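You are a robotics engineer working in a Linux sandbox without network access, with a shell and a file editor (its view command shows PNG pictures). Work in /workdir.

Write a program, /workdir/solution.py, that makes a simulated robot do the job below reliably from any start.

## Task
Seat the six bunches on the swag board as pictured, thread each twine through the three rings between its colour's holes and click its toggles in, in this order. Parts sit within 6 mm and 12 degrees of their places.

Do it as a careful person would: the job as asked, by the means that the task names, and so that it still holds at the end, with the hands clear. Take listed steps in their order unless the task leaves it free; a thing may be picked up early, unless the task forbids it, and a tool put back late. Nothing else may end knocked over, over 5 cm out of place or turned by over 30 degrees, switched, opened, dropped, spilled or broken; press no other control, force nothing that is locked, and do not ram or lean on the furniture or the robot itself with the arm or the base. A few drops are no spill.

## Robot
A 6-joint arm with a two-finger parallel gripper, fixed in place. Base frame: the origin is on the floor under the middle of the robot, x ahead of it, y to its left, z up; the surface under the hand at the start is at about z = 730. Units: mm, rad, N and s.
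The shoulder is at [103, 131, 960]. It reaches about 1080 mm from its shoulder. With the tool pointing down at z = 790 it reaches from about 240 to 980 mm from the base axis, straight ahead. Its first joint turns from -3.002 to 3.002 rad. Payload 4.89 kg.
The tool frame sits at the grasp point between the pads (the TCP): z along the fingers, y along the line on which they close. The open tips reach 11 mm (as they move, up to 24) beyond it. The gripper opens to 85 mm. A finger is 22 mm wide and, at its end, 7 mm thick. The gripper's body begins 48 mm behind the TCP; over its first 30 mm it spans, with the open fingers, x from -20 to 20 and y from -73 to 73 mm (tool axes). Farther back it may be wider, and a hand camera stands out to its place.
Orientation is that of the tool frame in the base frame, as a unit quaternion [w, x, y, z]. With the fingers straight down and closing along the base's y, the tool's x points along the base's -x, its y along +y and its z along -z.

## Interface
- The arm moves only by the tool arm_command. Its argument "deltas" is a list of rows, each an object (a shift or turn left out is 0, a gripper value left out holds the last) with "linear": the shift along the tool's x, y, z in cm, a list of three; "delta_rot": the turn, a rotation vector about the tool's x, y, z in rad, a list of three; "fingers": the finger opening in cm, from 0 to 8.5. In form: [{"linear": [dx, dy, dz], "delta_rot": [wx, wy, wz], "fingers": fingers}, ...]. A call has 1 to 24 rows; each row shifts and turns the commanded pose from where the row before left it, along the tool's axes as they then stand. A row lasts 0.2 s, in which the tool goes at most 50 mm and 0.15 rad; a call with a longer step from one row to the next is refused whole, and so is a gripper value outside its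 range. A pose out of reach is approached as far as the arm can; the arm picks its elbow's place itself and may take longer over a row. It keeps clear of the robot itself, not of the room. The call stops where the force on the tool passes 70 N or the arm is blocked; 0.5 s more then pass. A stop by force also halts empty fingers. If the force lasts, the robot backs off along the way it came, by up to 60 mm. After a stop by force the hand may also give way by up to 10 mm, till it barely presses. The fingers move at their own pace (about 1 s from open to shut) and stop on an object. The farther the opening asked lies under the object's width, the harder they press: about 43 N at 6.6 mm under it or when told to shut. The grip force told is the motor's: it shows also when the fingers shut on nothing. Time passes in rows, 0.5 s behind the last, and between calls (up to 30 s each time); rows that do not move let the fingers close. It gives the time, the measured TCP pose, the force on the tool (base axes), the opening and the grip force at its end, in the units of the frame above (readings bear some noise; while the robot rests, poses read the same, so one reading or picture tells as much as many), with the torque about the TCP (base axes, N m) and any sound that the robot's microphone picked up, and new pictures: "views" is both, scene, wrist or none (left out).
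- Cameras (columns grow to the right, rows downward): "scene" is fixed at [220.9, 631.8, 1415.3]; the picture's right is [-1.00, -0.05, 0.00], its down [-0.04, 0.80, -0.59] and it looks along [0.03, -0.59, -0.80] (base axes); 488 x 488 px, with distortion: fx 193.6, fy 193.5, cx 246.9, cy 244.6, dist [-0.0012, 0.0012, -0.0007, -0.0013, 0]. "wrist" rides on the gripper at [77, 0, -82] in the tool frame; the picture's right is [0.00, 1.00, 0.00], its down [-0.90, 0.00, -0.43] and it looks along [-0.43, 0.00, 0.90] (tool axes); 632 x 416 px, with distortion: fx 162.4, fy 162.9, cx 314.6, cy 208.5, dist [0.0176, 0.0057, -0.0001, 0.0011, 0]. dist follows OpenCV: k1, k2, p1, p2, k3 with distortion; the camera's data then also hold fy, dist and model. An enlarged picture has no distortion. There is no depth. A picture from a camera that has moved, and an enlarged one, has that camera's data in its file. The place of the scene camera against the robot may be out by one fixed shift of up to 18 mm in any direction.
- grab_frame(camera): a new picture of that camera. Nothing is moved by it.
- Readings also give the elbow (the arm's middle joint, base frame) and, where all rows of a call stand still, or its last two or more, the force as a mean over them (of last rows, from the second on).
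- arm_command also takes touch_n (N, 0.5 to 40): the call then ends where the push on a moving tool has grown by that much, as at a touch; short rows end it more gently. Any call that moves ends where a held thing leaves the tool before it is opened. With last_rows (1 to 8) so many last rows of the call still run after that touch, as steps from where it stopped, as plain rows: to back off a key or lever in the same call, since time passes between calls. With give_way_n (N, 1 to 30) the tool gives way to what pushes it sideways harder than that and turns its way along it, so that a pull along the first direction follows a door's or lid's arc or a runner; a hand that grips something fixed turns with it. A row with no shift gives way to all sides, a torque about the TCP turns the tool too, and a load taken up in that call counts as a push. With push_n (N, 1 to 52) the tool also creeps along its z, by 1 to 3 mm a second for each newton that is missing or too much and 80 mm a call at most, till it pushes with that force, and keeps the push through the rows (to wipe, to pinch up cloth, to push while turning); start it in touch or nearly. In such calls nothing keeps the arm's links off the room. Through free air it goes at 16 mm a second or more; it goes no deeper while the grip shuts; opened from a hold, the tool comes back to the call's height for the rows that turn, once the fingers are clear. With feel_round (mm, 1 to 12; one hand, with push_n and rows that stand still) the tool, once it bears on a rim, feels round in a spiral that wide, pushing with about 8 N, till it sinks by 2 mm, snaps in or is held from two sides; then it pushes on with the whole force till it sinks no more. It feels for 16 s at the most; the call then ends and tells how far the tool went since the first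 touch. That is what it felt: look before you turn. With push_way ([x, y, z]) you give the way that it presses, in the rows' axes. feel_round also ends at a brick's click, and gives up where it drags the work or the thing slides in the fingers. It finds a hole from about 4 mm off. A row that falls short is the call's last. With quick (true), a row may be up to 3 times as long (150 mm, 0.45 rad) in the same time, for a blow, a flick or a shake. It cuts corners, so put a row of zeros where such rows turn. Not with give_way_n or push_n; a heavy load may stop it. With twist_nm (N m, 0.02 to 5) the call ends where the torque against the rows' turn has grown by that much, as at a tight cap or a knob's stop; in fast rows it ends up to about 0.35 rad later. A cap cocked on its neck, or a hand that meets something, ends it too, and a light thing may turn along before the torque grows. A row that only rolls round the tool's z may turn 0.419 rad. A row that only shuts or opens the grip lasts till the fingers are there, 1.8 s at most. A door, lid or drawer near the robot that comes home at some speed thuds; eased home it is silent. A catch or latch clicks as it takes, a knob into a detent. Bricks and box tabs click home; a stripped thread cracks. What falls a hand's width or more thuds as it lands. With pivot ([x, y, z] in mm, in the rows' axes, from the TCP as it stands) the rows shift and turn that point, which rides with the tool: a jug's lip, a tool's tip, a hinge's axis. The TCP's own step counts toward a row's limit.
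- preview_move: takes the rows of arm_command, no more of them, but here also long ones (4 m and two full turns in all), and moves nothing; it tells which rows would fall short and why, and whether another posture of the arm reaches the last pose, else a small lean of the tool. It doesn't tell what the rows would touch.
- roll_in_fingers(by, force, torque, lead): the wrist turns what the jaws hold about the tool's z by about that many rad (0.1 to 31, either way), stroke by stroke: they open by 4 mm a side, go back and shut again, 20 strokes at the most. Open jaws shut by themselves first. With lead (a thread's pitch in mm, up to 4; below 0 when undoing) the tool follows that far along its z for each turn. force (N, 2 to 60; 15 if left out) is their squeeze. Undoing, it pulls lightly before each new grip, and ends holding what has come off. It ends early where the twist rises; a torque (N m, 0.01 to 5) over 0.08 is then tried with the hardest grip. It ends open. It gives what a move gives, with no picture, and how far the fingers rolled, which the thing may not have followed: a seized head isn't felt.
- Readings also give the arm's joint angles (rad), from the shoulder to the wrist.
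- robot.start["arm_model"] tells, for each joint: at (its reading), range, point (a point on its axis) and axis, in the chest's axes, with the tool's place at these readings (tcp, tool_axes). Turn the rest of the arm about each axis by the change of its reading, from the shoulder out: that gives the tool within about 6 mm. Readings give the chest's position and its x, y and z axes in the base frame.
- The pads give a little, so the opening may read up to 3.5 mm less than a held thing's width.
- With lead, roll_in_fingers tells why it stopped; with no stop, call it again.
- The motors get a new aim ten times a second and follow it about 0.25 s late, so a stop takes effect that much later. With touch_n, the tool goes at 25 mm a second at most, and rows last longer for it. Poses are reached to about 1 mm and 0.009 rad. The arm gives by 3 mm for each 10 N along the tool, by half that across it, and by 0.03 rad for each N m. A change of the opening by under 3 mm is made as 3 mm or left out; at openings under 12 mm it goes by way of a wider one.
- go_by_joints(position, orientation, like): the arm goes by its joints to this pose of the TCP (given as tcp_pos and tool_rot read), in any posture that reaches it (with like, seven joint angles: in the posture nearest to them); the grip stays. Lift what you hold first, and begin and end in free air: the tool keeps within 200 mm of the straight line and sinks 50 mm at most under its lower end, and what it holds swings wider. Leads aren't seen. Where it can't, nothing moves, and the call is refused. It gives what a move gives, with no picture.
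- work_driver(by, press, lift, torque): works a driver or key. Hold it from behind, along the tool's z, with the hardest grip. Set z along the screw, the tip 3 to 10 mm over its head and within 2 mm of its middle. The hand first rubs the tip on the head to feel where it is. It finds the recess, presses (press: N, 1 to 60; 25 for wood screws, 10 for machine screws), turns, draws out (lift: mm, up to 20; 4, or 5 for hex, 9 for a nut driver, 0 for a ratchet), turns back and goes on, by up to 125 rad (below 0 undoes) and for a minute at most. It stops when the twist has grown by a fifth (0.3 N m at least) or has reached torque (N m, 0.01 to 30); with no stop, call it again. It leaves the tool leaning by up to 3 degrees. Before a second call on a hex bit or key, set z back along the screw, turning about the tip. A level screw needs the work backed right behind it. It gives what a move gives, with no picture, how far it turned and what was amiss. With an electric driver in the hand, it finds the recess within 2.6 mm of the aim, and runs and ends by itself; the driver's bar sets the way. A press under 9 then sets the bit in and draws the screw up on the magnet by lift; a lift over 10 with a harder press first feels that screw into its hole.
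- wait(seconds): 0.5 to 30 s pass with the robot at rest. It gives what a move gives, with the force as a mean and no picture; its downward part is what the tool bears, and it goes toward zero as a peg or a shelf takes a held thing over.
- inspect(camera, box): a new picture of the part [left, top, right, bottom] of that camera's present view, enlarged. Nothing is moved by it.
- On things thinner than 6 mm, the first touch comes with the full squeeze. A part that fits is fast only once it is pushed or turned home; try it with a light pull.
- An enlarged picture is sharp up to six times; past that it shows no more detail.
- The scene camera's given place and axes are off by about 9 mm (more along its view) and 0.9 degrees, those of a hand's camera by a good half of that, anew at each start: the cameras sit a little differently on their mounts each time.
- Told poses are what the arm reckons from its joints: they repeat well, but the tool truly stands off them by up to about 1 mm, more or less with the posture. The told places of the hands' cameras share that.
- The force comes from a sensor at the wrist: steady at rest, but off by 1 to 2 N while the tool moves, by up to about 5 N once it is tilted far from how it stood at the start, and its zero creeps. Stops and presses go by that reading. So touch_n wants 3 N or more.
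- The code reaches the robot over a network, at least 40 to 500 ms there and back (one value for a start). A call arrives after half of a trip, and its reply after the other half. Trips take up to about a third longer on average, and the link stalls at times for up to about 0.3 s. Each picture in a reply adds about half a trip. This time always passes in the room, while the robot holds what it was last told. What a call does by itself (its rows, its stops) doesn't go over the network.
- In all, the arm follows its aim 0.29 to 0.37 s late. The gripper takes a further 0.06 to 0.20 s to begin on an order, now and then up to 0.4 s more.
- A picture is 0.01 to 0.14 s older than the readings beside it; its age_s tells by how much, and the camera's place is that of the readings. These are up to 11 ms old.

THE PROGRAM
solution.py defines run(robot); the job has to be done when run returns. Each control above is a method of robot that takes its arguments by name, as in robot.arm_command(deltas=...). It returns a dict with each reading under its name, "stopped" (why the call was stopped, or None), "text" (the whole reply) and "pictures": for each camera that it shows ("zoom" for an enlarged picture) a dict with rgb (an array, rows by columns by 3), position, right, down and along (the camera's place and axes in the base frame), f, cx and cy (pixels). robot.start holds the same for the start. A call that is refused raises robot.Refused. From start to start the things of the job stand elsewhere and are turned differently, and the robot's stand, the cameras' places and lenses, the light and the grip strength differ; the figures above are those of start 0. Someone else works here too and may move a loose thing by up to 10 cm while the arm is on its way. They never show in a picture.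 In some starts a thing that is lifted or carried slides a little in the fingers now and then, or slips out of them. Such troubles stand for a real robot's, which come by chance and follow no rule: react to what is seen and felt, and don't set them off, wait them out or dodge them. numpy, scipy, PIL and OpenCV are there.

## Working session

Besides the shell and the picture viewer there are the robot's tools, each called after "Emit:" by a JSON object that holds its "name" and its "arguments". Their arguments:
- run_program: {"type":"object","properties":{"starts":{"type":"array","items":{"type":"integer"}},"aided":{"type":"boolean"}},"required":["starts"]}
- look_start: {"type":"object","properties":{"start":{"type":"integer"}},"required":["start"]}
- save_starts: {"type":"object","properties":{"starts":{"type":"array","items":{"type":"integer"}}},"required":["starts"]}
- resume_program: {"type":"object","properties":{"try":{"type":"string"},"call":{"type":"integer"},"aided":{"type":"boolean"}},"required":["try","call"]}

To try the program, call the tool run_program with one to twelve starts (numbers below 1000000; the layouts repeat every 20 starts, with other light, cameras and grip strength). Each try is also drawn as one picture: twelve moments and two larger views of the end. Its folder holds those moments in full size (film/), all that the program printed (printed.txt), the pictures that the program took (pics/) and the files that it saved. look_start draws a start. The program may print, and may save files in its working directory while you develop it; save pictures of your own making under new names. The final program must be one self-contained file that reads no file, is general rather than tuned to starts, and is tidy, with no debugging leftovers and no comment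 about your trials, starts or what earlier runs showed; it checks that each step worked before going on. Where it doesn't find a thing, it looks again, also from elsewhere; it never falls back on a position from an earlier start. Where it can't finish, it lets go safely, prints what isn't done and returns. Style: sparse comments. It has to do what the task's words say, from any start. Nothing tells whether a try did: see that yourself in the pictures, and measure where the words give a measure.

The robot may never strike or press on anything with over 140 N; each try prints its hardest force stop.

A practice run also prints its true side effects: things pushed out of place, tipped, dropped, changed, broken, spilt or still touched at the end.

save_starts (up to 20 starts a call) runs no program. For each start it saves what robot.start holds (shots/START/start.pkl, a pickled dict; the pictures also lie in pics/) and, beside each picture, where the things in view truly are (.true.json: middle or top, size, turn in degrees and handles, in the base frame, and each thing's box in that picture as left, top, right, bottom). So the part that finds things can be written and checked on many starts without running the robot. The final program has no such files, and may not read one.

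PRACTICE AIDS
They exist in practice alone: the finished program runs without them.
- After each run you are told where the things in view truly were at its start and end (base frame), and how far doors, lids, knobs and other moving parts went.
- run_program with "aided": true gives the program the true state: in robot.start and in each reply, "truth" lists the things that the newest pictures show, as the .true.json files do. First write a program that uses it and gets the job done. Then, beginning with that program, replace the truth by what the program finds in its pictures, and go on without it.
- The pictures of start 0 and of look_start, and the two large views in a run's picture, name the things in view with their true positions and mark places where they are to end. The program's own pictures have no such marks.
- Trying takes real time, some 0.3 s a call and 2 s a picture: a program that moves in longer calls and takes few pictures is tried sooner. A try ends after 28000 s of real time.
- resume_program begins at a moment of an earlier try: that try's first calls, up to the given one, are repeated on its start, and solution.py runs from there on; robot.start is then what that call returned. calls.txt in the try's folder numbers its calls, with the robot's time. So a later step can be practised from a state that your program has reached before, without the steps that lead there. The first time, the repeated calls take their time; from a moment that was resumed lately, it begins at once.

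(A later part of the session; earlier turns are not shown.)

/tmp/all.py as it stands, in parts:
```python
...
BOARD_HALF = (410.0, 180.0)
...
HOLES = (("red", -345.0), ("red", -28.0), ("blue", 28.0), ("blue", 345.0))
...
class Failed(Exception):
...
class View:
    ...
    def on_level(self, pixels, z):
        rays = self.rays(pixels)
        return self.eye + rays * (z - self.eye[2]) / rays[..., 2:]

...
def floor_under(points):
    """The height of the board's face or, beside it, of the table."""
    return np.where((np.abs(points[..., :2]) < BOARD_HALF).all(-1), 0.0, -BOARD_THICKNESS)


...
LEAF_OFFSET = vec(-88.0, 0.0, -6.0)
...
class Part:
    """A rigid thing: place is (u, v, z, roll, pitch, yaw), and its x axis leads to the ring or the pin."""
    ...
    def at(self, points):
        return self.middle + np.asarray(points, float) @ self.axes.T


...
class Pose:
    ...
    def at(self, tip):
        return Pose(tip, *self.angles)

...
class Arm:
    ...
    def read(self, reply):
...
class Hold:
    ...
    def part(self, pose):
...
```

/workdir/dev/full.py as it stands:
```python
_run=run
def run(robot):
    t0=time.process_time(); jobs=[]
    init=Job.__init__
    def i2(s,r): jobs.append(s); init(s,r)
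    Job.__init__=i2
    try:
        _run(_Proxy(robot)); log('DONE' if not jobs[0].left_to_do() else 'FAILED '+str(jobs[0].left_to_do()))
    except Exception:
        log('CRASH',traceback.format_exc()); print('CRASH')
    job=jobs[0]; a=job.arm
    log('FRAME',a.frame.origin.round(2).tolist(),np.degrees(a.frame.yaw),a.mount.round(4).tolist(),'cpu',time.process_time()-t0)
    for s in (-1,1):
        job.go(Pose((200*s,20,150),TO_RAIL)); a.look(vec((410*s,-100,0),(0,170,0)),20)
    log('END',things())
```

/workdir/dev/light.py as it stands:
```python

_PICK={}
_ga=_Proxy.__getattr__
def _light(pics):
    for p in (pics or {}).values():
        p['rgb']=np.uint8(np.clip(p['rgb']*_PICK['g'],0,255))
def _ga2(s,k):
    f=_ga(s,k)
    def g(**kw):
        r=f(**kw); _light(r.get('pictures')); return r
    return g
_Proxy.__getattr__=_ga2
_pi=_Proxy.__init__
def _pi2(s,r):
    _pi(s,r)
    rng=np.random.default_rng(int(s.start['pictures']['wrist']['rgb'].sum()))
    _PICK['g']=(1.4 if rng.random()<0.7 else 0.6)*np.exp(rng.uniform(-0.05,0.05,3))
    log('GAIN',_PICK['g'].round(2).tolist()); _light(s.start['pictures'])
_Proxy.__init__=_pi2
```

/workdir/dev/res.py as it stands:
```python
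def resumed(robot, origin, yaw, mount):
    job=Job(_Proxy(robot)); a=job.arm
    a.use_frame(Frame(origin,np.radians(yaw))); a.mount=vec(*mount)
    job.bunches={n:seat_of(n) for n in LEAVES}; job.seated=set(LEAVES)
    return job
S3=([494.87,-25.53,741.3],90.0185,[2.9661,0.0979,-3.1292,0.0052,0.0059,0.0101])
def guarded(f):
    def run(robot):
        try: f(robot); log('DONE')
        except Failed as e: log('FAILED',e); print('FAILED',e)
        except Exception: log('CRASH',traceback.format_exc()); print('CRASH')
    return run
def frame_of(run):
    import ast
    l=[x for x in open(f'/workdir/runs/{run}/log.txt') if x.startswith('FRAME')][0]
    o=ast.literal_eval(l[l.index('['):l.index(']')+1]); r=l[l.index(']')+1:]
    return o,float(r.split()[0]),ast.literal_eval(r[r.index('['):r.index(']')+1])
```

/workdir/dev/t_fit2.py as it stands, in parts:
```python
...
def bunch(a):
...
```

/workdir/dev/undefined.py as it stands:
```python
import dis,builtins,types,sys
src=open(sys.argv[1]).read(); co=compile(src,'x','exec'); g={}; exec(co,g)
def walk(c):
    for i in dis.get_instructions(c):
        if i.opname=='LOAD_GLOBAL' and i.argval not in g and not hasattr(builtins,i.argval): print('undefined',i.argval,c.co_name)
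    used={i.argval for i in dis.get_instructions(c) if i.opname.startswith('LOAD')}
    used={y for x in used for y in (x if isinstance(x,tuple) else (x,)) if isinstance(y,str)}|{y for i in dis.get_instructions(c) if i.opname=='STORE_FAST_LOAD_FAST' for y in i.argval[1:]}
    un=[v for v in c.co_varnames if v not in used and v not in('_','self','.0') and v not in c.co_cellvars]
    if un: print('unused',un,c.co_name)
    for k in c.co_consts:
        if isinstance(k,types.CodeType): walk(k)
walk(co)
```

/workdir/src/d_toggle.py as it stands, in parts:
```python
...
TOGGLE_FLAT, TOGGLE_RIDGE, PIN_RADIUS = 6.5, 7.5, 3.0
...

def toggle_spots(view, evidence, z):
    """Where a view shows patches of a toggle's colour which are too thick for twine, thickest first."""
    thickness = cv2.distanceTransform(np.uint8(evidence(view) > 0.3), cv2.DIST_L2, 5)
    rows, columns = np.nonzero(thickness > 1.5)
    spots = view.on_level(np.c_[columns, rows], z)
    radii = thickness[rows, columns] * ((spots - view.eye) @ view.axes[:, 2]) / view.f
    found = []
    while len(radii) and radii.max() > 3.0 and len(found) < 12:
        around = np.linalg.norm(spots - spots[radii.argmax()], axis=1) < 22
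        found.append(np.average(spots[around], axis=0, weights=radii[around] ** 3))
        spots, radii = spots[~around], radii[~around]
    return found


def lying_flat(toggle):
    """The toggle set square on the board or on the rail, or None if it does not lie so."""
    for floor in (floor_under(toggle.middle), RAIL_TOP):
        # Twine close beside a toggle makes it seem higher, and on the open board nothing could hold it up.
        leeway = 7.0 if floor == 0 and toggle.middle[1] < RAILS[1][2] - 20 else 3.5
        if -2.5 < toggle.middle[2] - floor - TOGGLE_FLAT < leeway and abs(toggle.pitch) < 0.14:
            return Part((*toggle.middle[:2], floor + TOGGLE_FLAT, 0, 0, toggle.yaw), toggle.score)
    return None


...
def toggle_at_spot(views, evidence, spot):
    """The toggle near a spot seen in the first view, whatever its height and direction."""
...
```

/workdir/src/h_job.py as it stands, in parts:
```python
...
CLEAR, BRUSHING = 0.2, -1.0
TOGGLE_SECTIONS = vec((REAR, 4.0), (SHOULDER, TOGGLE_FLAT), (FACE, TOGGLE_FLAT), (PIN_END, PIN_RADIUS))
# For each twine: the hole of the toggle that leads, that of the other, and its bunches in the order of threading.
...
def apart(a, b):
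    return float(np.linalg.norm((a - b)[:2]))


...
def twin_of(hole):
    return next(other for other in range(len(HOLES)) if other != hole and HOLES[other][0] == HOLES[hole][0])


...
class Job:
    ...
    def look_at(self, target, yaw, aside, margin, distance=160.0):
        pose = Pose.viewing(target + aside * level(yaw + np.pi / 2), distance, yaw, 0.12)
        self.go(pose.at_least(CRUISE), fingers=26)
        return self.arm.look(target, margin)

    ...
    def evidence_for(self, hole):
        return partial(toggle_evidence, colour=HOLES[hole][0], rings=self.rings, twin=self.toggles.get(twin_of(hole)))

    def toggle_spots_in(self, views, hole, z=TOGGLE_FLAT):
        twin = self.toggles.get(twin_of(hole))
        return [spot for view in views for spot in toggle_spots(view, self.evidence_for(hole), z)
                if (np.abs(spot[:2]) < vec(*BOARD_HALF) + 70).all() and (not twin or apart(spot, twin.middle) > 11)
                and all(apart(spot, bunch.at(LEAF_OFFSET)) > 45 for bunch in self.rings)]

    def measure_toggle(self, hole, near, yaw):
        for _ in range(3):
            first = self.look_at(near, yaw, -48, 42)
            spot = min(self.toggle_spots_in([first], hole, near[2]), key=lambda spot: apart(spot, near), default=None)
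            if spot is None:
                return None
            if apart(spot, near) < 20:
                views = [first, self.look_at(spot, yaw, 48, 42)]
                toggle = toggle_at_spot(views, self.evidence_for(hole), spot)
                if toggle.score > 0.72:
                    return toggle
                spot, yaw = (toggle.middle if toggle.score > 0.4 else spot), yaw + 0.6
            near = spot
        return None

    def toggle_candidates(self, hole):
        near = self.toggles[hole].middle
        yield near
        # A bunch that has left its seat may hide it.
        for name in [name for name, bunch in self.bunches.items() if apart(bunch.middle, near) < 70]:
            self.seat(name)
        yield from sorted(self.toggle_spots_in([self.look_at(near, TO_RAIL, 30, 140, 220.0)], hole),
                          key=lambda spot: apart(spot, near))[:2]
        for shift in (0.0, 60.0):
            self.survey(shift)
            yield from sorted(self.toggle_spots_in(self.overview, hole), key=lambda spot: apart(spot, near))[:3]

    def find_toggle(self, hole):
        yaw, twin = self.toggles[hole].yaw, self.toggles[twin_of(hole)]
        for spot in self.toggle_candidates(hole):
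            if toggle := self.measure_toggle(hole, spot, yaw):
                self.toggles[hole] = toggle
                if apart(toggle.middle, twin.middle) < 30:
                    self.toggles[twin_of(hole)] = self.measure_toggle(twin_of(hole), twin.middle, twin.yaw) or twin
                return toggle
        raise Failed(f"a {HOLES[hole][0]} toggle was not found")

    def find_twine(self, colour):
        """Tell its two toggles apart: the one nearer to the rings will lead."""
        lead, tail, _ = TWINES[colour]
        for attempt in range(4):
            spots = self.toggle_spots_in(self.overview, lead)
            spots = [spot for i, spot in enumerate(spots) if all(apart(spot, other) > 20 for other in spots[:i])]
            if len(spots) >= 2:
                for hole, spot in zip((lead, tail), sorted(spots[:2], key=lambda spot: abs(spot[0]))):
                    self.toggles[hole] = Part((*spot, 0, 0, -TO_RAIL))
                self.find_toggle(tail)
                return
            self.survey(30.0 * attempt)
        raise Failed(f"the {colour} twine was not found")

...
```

View /workdir/pics/a.png

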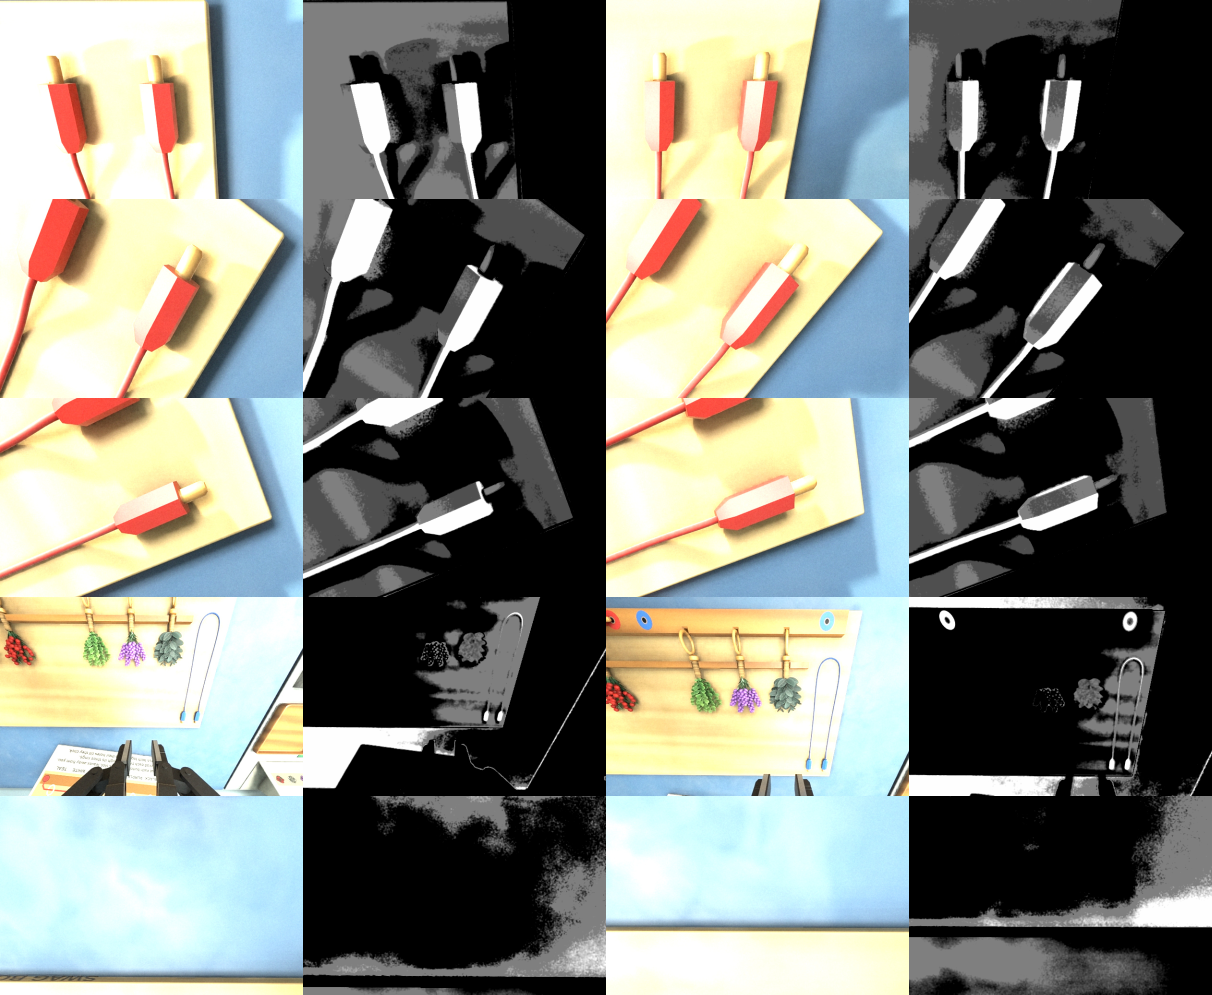

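```bash
cd /workdir && python3 - <<'EOF'
p='src/d_toggle.py'; s=open(p).read()
a=s.index('def toggle_spots'); b=s.index('def lying_flat')
new='''def toggle_spots(view, evidence, z):
    """Where a view shows patches of a toggle's colour which are too thick for twine, on the board or near it."""
    thickness = cv2.distanceTransform(np.uint8(evidence(view) > 0.3), cv2.DIST_L2, 5)
    rows, columns = np.nonzero(thickness > 1.5)
    spots = view.on_level(np.c_[columns, rows], z)
    radii = thickness[rows, columns] * ((spots - view.eye) @ view.axes[:, 2]) / view.f
    outside = (np.abs(spots[:, :2]) - BOARD_HALF).max(1)
    ranks = (radii + 100 * (outside < 0)) * (radii > 3.0) * (outside < 70)
    found = []
    while ranks.any() and len(found) < 12:
        around = np.linalg.norm(spots - spots[ranks.argmax()], axis=1) < 22
        found.append(np.average(spots[around], axis=0, weights=radii[around] ** 3))
        spots, radii, ranks = spots[~around], radii[~around], ranks[~around]
    return found


'''
open(p,'w').write(s[:a]+new+s[b:])
p='src/h_job.py'; s=open(p).read()
a=s.index('    def toggle_spots_in'); b=s.index('    def toggle_candidates')
new='''    def toggle_spots_in(self, views, hole, z=TOGGLE_FLAT):
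        """Where a toggle may be; spots on the board come first."""
        twin = self.toggles.get(twin_of(hole))
        spots = [spot for view in views for spot in toggle_spots(view, self.evidence_for(hole), z)
                 if (not twin or apart(spot, twin.middle) > 11)
                 and all(apart(spot, bunch.at(LEAF_OFFSET)) > 45 for bunch in self.rings)]
        return sorted(spots, key=lambda spot: -floor_under(spot))

    def measure_toggle(self, hole, near, yaw):
        """The best of up to three fits of a toggle near a spot; its score tells how sure it is."""
        best = Part((*near, 0, 0, yaw))
        for _ in range(3):
            first = self.look_at(near, yaw, -48, 42)
            spot = min(self.toggle_spots_in([first], hole, near[2]), key=lambda spot: apart(spot, near), default=None)
            if spot is None:
                break
            if apart(spot, near) < 20:
                views = [first, self.look_at(spot, yaw, 48, 42)]
                toggle = toggle_at_spot(views, self.evidence_for(hole), spot)
                best = max(best, toggle, key=lambda part: part.score)
                if best.score > SURE:
                    break
                spot, yaw = (toggle.middle if toggle.score > LIKELY else spot), yaw + 0.6
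            near = spot
        return best

'''
s=s[:a]+new+s[b:]
a=s.index('    def find_toggle'); b=s.index('    def find_twine')
new='''    def find_toggle(self, hole):
        yaw, twin = self.toggles[hole].yaw, self.toggles[twin_of(hole)]
        fits = []
        for spot in self.toggle_candidates(hole):
            fits.append(self.measure_toggle(hole, spot, yaw))
            if fits[-1].score > SURE:
                break
        toggle = max(fits, key=lambda part: part.score)
        if toggle.score < LIKELY:
            raise Failed(f"a {HOLES[hole][0]} toggle was not found")
        self.toggles[hole] = toggle
        if apart(toggle.middle, twin.middle) < 30:
            twin = self.measure_toggle(twin_of(hole), twin.middle, twin.yaw)
            if twin.score > SURE:
                self.toggles[twin_of(hole)] = twin
        return toggle

'''
s=s[:a]+new+s[b:]
s=s.replace('''TOGGLE_SECTIONS =''','''# Scores of a toggle's fit: one that needs no further look, and the least that will do.
SURE, LIKELY = 0.72, 0.4
TOGGLE_SECTIONS =''',1)
open(p,'w').write(s)
EOF
cat src/[a-h]_*.py > /tmp/all.py; python3 dev/undefined.py /tmp/all.py; awk 'length>120' /tmp/all.py
grep -E "<<|>>|STOP" runs/074_start303/log.txt | grep -v "measure_bunch\|seat " | sed -n 20,140p | cut -c1-190
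```

```text
>> #82 find_bunch green
<< #88 find_bunch = [262.8 -42.9  17.4] r-0 p-0.1 y90.0 s0.77 | fern err [0.6 1.1 0.1] 0 0
>> #88 place_bunch green [262.8 -42.9  17.4] r-0 p-0.1 y90.0 s0.77 [ 95.  128.   17.8] r0 p0.0 y90.0 s0.00 False
<< #92 take = Hold([0.4 0.  2. ],0)
#96 move [ 95.1 127.6  17.8] [90.  0.  0.] err [-0.1 -0.1  1.4] F [-0.  -0.6  0.6] o 4.9 STOP stopped in row 6: the force on the tool changed by as much as was aske 158.6
<< #99 place_bunch = True
>> #103 find_bunch purple
<< #109 find_bunch = [-157.4  -43.1   17.6] r-0 p-0.3 y90.0 s0.78 | heather err [0.4 1.  0.3] 0 0
>> #109 place_bunch purple [-157.4  -43.1   17.6] r-0 p-0.3 y90.0 s0.78 [185.  128.   17.8] r0 p0.0 y90.0 s0.00 False
<< #113 take = Hold([-0.3  0.   1.9],0)
#117 move [184.8 128.3  17.7] [90.  0. -0.] err [-0.1 -0.5  1.7] F [ 0.3 -0.7  1.1] o 4.9 STOP stopped in row 6: the force on the tool changed by as much as was aske 192.3
<< #120 place_bunch = True
>> #124 find_bunch black
<< #130 find_bunch = [ 52.7 -42.9  17.3] r0 p-0.6 y90.0 s0.80 | eucalyptus err [0.5 1.1 0.3] 0 0
>> #130 place_bunch black [ 52.7 -42.9  17.3] r0 p-0.6 y90.0 s0.80 [275.  128.   17.8] r0 p0.0 y90.0 s0.00 False
<< #134 take = Hold([ 0.3 -0.   2.7],0)
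<< #141 place_bunch = True
>> #145 survey
>> #149 thread red
<< #153 measure_toggle = [-387.1 -134.8    6.5] r0 p0.0 y-89.7 s0.99 | red toggle err [ 0.7 -0.5  1. ] 0 90
<< #157 measure_toggle = [-343.2 -134.9    6.5] r0 p0.0 y-90.1 s0.99 | red toggle err [ 0.5 -0.6  1. ] 0 90
>> #162 feed 1 [-343.2 -134.9    6.5] r0 p0.0 y-90.1 s0.99 Pose([-343.2 -124.4    2.8],[269.9   0.    0. ]) [-274.9  127.2   17.4] r0 p-1.0 y89.8 s0.79
<< #167 take = Hold([10.3 -0.  -3.4],0)
<< #177 measure_toggle = [-282.5  125.5    9.8] r-12 p20.3 y-2.0 s0.98 | red toggle err [ 0.5 -0.9 -0.2] 82 111
>> #177 draw 1 [-282.5  125.5    9.8] r-12 p20.3 y-2.0 s0.98 [-274.9  127.2   17.4] r0 p-1.0 y89.8 s0.79
<< #178 best_grip = [Pose([-255.3  125.6   11.2],[ 0.7 -3.6  7.5]), pin, 12.00]
<< #182 take = Hold([-27.5   0.    3.6],-24)
>> #184 lay 1 Hold([-27.5   0.    3.6],-24) -230.90
<< #194 measure_toggle = [-229.7  153.7   22.5] r0 p0.0 y-1.8 s1.00 | red toggle err [ 0.6 -0.6  1. ] 88 90
<< #200 twine_runs_through = True
>> #205 feed 1 [-229.7  153.7   22.5] r0 p0.0 y-1.8 s1.00 Pose([-240.2  154.    18.8],[-1.8  0.   0. ]) [-184.3  127.9   17.5] r0 p-0.7 y89.9 s0.78
<< #209 take = Hold([ 9.9 -0.  -3.8],0)
<< #219 measure_toggle = [-193.7  128.8   10.2] r-10 p21.2 y10.4 s0.92 | red toggle err [ 0.2 -0.6  1.4] 68 112
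>> #219 draw 1 [-193.7  128.8   10.2] r-10 p21.2 y10.4 s0.92 [-184.3  127.9   17.5] r0 p-0.7 y89.9 s0.78
<< #220 best_grip = [Pose([-165.5  136.5   15.4],[19.5 11.  22.3]), pin, 12.00]
<< #224 take = Hold([-29.7  -0.    0.1],-12)
#225 move [-138.   136.3   28.3] [19. 11. 22.] err [-0.1  0.6  0.1] F [-0.3 -1.   0.1] o 0.0 STOP stopped in row 8: the held thing left the tool; the commanded pose is  363.4
<< #232 measure_toggle = [-172.6  129.9   12.1] r-20 p-15.3 y16.1 s0.98 | red toggle err [ 0.3 -1.1  2.5] 129 77
>> #232 draw 1 [-172.6  129.9   12.1] r-20 p-15.3 y16.1 s0.98 [-184.3  127.9   17.5] r0 p-0.7 y89.9 s0.78
<< #232 best_grip = None
<< #232 best_grip = None
>> #232 tow 1 [-172.6  129.9   12.1] r-20 p-15.3 y16.1 s0.98 19.72
<< #233 best_grip = [Pose([-201.9  122.5   12.8],[-166.    -8.6   -7.7]), twine, 12.00]
<< #240 take = None
<< #240 tow = True
<< #245 measure_toggle = [-172.3  129.2   11.7] r-23 p-12.7 y17.5 s0.97 | red toggle err [ 0.7 -0.6  3.2] 129 77
>> #245 draw 1 [-172.3  129.2   11.7] r-23 p-12.7 y17.5 s0.97 [-184.3  127.9   17.5] r0 p-0.7 y89.9 s0.78
<< #245 best_grip = None
<< #245 best_grip = None
>> #245 roll_over 1 [-172.3  129.2   11.7] r-23 p-12.7 y17.5 s0.97 [-164.7  131.6    9.9]
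#250 move [-160.9  132.8   19.7] [90. 55. -0.] err [2.  5.1 3.4] F [-0.6 -1.7  0.2] o 0.0 STOP stopped in row 9: the force on the tool changed by as much as was aske 415.6
<< #251 roll_over = True
<< #255 measure_toggle = [-171.6  125.8    8.3] r-3 p-9.4 y17.1 s0.99 | red toggle err [ 0.4 -1.1 -0.9] 113 80
>> #255 draw 1 [-171.6  125.8    8.3] r-3 p-9.4 y17.1 s0.99 [-184.3  127.9   17.5] r0 p-0.7 y89.9 s0.78
<< #255 best_grip = None
<< #255 best_grip = None
>> #255 nudge 1 [-171.6  125.8    8.3] r-3 p-9.4 y17.1 s0.99
#258 move [-154.6  132.4   11.5] [360.   0.   0.] err [-0.1 -0.2  3.8] F [ 0.1 -0.4  2.2] o 0.0 STOP stopped in row 10: the force on the tool changed by as much as was ask 439.3
<< #265 measure_toggle = [-171.4  125.6   10.4] r24 p-11.3 y4.1 s0.99 | red toggle err [-0.2 -0.2  2. ] 94 80
>> #265 draw 1 [-171.4  125.6   10.4] r24 p-11.3 y4.1 s0.99 [-184.3  127.9   17.5] r0 p-0.7 y89.9 s0.78
>> #265 nudge 1 [-171.4  125.6   10.4] r24 p-11.3 y4.1 s0.99
#268 move [-154.1  130.2   13.2] [360.   0.   0.] err [ 0.4 -0.1  0.4] F [-0.2 -0.2  1.1] o 0.0 STOP stopped in row 9: the force on the tool changed by as much as was aske 461.7
<< #275 measure_toggle = [-170.9  125.7    8.8] r-2 p-9.0 y3.5 s0.98 | red toggle err [ 0.3 -0.2  0.6] 94 80
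>> #275 draw 1 [-170.9  125.7    8.8] r-2 p-9.0 y3.5 s0.98 [-184.3  127.9   17.5] r0 p-0.7 y89.9 s0.78
<< #275 best_grip = None
<< #275 best_grip = None
>> #275 line_up 1 [-170.9  125.7    8.8] r-2 p-9.0 y3.5 s0.98
<< #275 line_up = False
>> #275 tow 1 [-170.9  125.7    8.8] r-2 p-9.0 y3.5 s0.98 20
<< #276 best_grip = [Pose([-201.9  124.7    7.5],[-177.7   -2.9   -7.9]), twine, 12.00]
<< #281 take = Hold([-31.4   0.   -0.1],-12)
<< #285 tow = True
<< #290 measure_toggle = [-193.1  124.6    9.1] r-7 p19.9 y10.5 s0.97 | red toggle err [ 0.9 -0.8 -0.8] 93 111
>> #290 draw 1 [-193.1  124.6    9.1] r-7 p19.9 y10.5 s0.97 [-184.3  127.9   17.5] r0 p-0.7 y89.9 s0.78
<< #291 best_grip = [Pose([-164.8  132.4   13.7],[19.1  9.6 22.5]), pin, 12.00]
<< #295 take = Hold([-30.1  -0.   -0.4],-12)
>> #297 lay 1 Hold([-30.1  -0.   -0.4],-12) -140.34
<< #307 measure_toggle = [-139.7  158.5   22.5] r0 p0.0 y-1.7 s0.99 | red toggle err [ 0.6 -0.8  1. ] 88 90
<< #313 twine_runs_through = True
>> #318 feed 1 [-139.7  158.5   22.5] r0 p0.0 y-1.7 s0.99 Pose([-150.2  158.9   18.8],[-1.7  0.   0. ]) [-94.  128.3  17.2] r0 p-1.3 y89.8 s0.79
<< #322 take = Hold([10.8 -0.  -3.7],0)
<< #332 measure_toggle = [-102.6  128.1    9.8] r9 p23.3 y-4.6 s0.86 | red toggle err [ 0.3 -0.4  0.1] 51 114
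>> #332 draw 1 [-102.6  128.1    9.8] r9 p23.3 y-4.6 s0.86 [-94.  128.3  17.2] r0 p-1.3 y89.8 s0.79
<< #333 best_grip = [Pose([-77.5 127.1  12.1],[ -1.5 -12.5   7.3]), pin, 12.00]
<< #337 take = Hold([-24.5   0.    7.4],-36)
>> #339 lay 1 Hold([-24.5   0.    7.4],-36) -50.03
<< #353 measure_toggle = [-49.4 154.4  22.5] r0 p0.0 y4.1 s1.00 | red toggle err [ 0.9 -0.4  1. ] 94 90
<< #359 twine_runs_through = True
>> #359 thread blue
<< #363 measure_toggle = [ 387.  -134.8    6.5] r0 p0.0 y-90.2 s0.98 | blue toggle err [0.8 0.5 1. ] 0 90
<< #367 measure_toggle = [ 342.8 -134.8    6.5] r0 p0.0 y-89.9 s0.98 | blue toggle err [0.6 0.6 1. ] 0 90
>> #372 feed 2 [ 342.8 -134.8    6.5] r0 p0.0 y-89.9 s0.98 Pose([ 342.8 -124.3    2.8],[270.1   0.    0. ]) [276.  127.8  17.4] r0 p-0.8 y90.2 s0.79
<< #377 take = Hold([10.4 -0.  -3.3],0)
<< #387 measure_toggle = [284.4 126.5  10.2] r10 p22.7 y-176.5 s0.97 | blue toggle err [1.  0.1 0.4] -83 111
>> #387 draw 2 [284.4 126.5  10.2] r10 p22.7 y-176.5 s0.97 [276.  127.8  17.4] r0 p-0.8 y90.2 s0.79
<< #388 best_grip = [Pose([257.2 126.   12.8],[-179.6   -1.1   -7.4]), pin, 12.00]
<< #392 take = Hold([-26.8   0.    3.4],-24)
>> #394 lay 2 Hold([-26.8   0.    3.4],-24) 231.98
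<< #404 measure_toggle = [231.3 154.4  22.5] r0 p0.0 y-179.5 s0.98 | blue toggle err [1.5 0.2 1. ] -90 90
<< #410 twine_runs_through = True
>> #415 feed 2 [231.3 154.4  22.5] r0 p0.0 y-179.5 s0.98 Pose([241.8 154.5  18.8],[180.5   0.    0. ]) [185.6 127.6  17.4] r1 p-0.6 y90.2 s0.78
<< #419 take = Hold([10.8  0.  -3.8],-0)
<< #429 measure_toggle = [193.4 126.1  10.2] r9 p22.4 y-179.3 s0.96 | blue toggle err [ 1.  -0.1  0.4] -86 112
>> #429 draw 2 [193.4 126.1  10.2] r9 p22.4 y-179.3 s0.96 [185.6 127.6  17.4] r1 p-0.6 y90.2 s0.78
<< #430 best_grip = [Pose([164.9 125.7  13.1],[-179.3   -1.6   -0. ]), pin, 12.00]
<< #434 take = Hold([-28.9   0.    3.3],-24)
>> #436 lay 2 Hold([-28.9   0.    3.3],-24) 141.63
<< #446 measure_toggle = [139.7 154.8  22.5] r0 p0.0 y180.0 s0.99 | blue toggle err [ 1.  -0.3  1. ] -90 90
<< #452 twine_runs_through = True
>> #457 feed 2 [139.7 154.8  22.5] r0 p0.0 y180.0 s0.99 Pose([150.2 154.8  18.8],[180.   0.   0.]) [ 96.  127.8  17.1] r0 p-0.8 y90.1 s0.77
<< #461 take = Hold([ 9.9 -0.  -3.6],0)
<< #471 measure_toggle = [105.1 128.6  10.6] r13 p21.5 y-168.8 s0.91 | blue toggle err [ 1.7 -0.3  0.7] -79 112
>> #471 draw 2 [105.1 128.6  10.6] r13 p21.5 y-168.8 s0.91 [ 96.  127.8  17.1] r0 p-0.8 y90.1 s0.77
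<< #472 best_grip = [Pose([ 78.2 124.4  13.4],[-171.8   -2.3   -7.4]), pin, 12.00]
<< #476 take = Hold([-27.1  -0.    3.7],-24)
>> #478 lay 2 Hold([-27.1  -0.    3.7],-24) 52.04
<< #492 measure_toggle = [ 50.9 155.3  22.5] r0 p0.0 y176.6 s0.99 | blue toggle err [ 1.2 -0.6  1. ] -93 90
<< #498 twine_runs_through = True
>> #522 plug 0
<< #526 measure_toggle = [-386.9 -134.3    6.5] r0 p0.0 y-91.3 s0.99 | red toggle err [0.8 0.  1. ] -1 90
<< #531 take = Hold([-5.6 -0.  -0.6],52)
```

```bash
cd /workdir && cat src/[a-h]_*.py dev/hook.py dev/hook2.py dev/res.py dev/full.py dev/light.py > solution.py; python3 -c "import ast;ast.parse(open('solution.py').read())"
```

```text
(no output)
```

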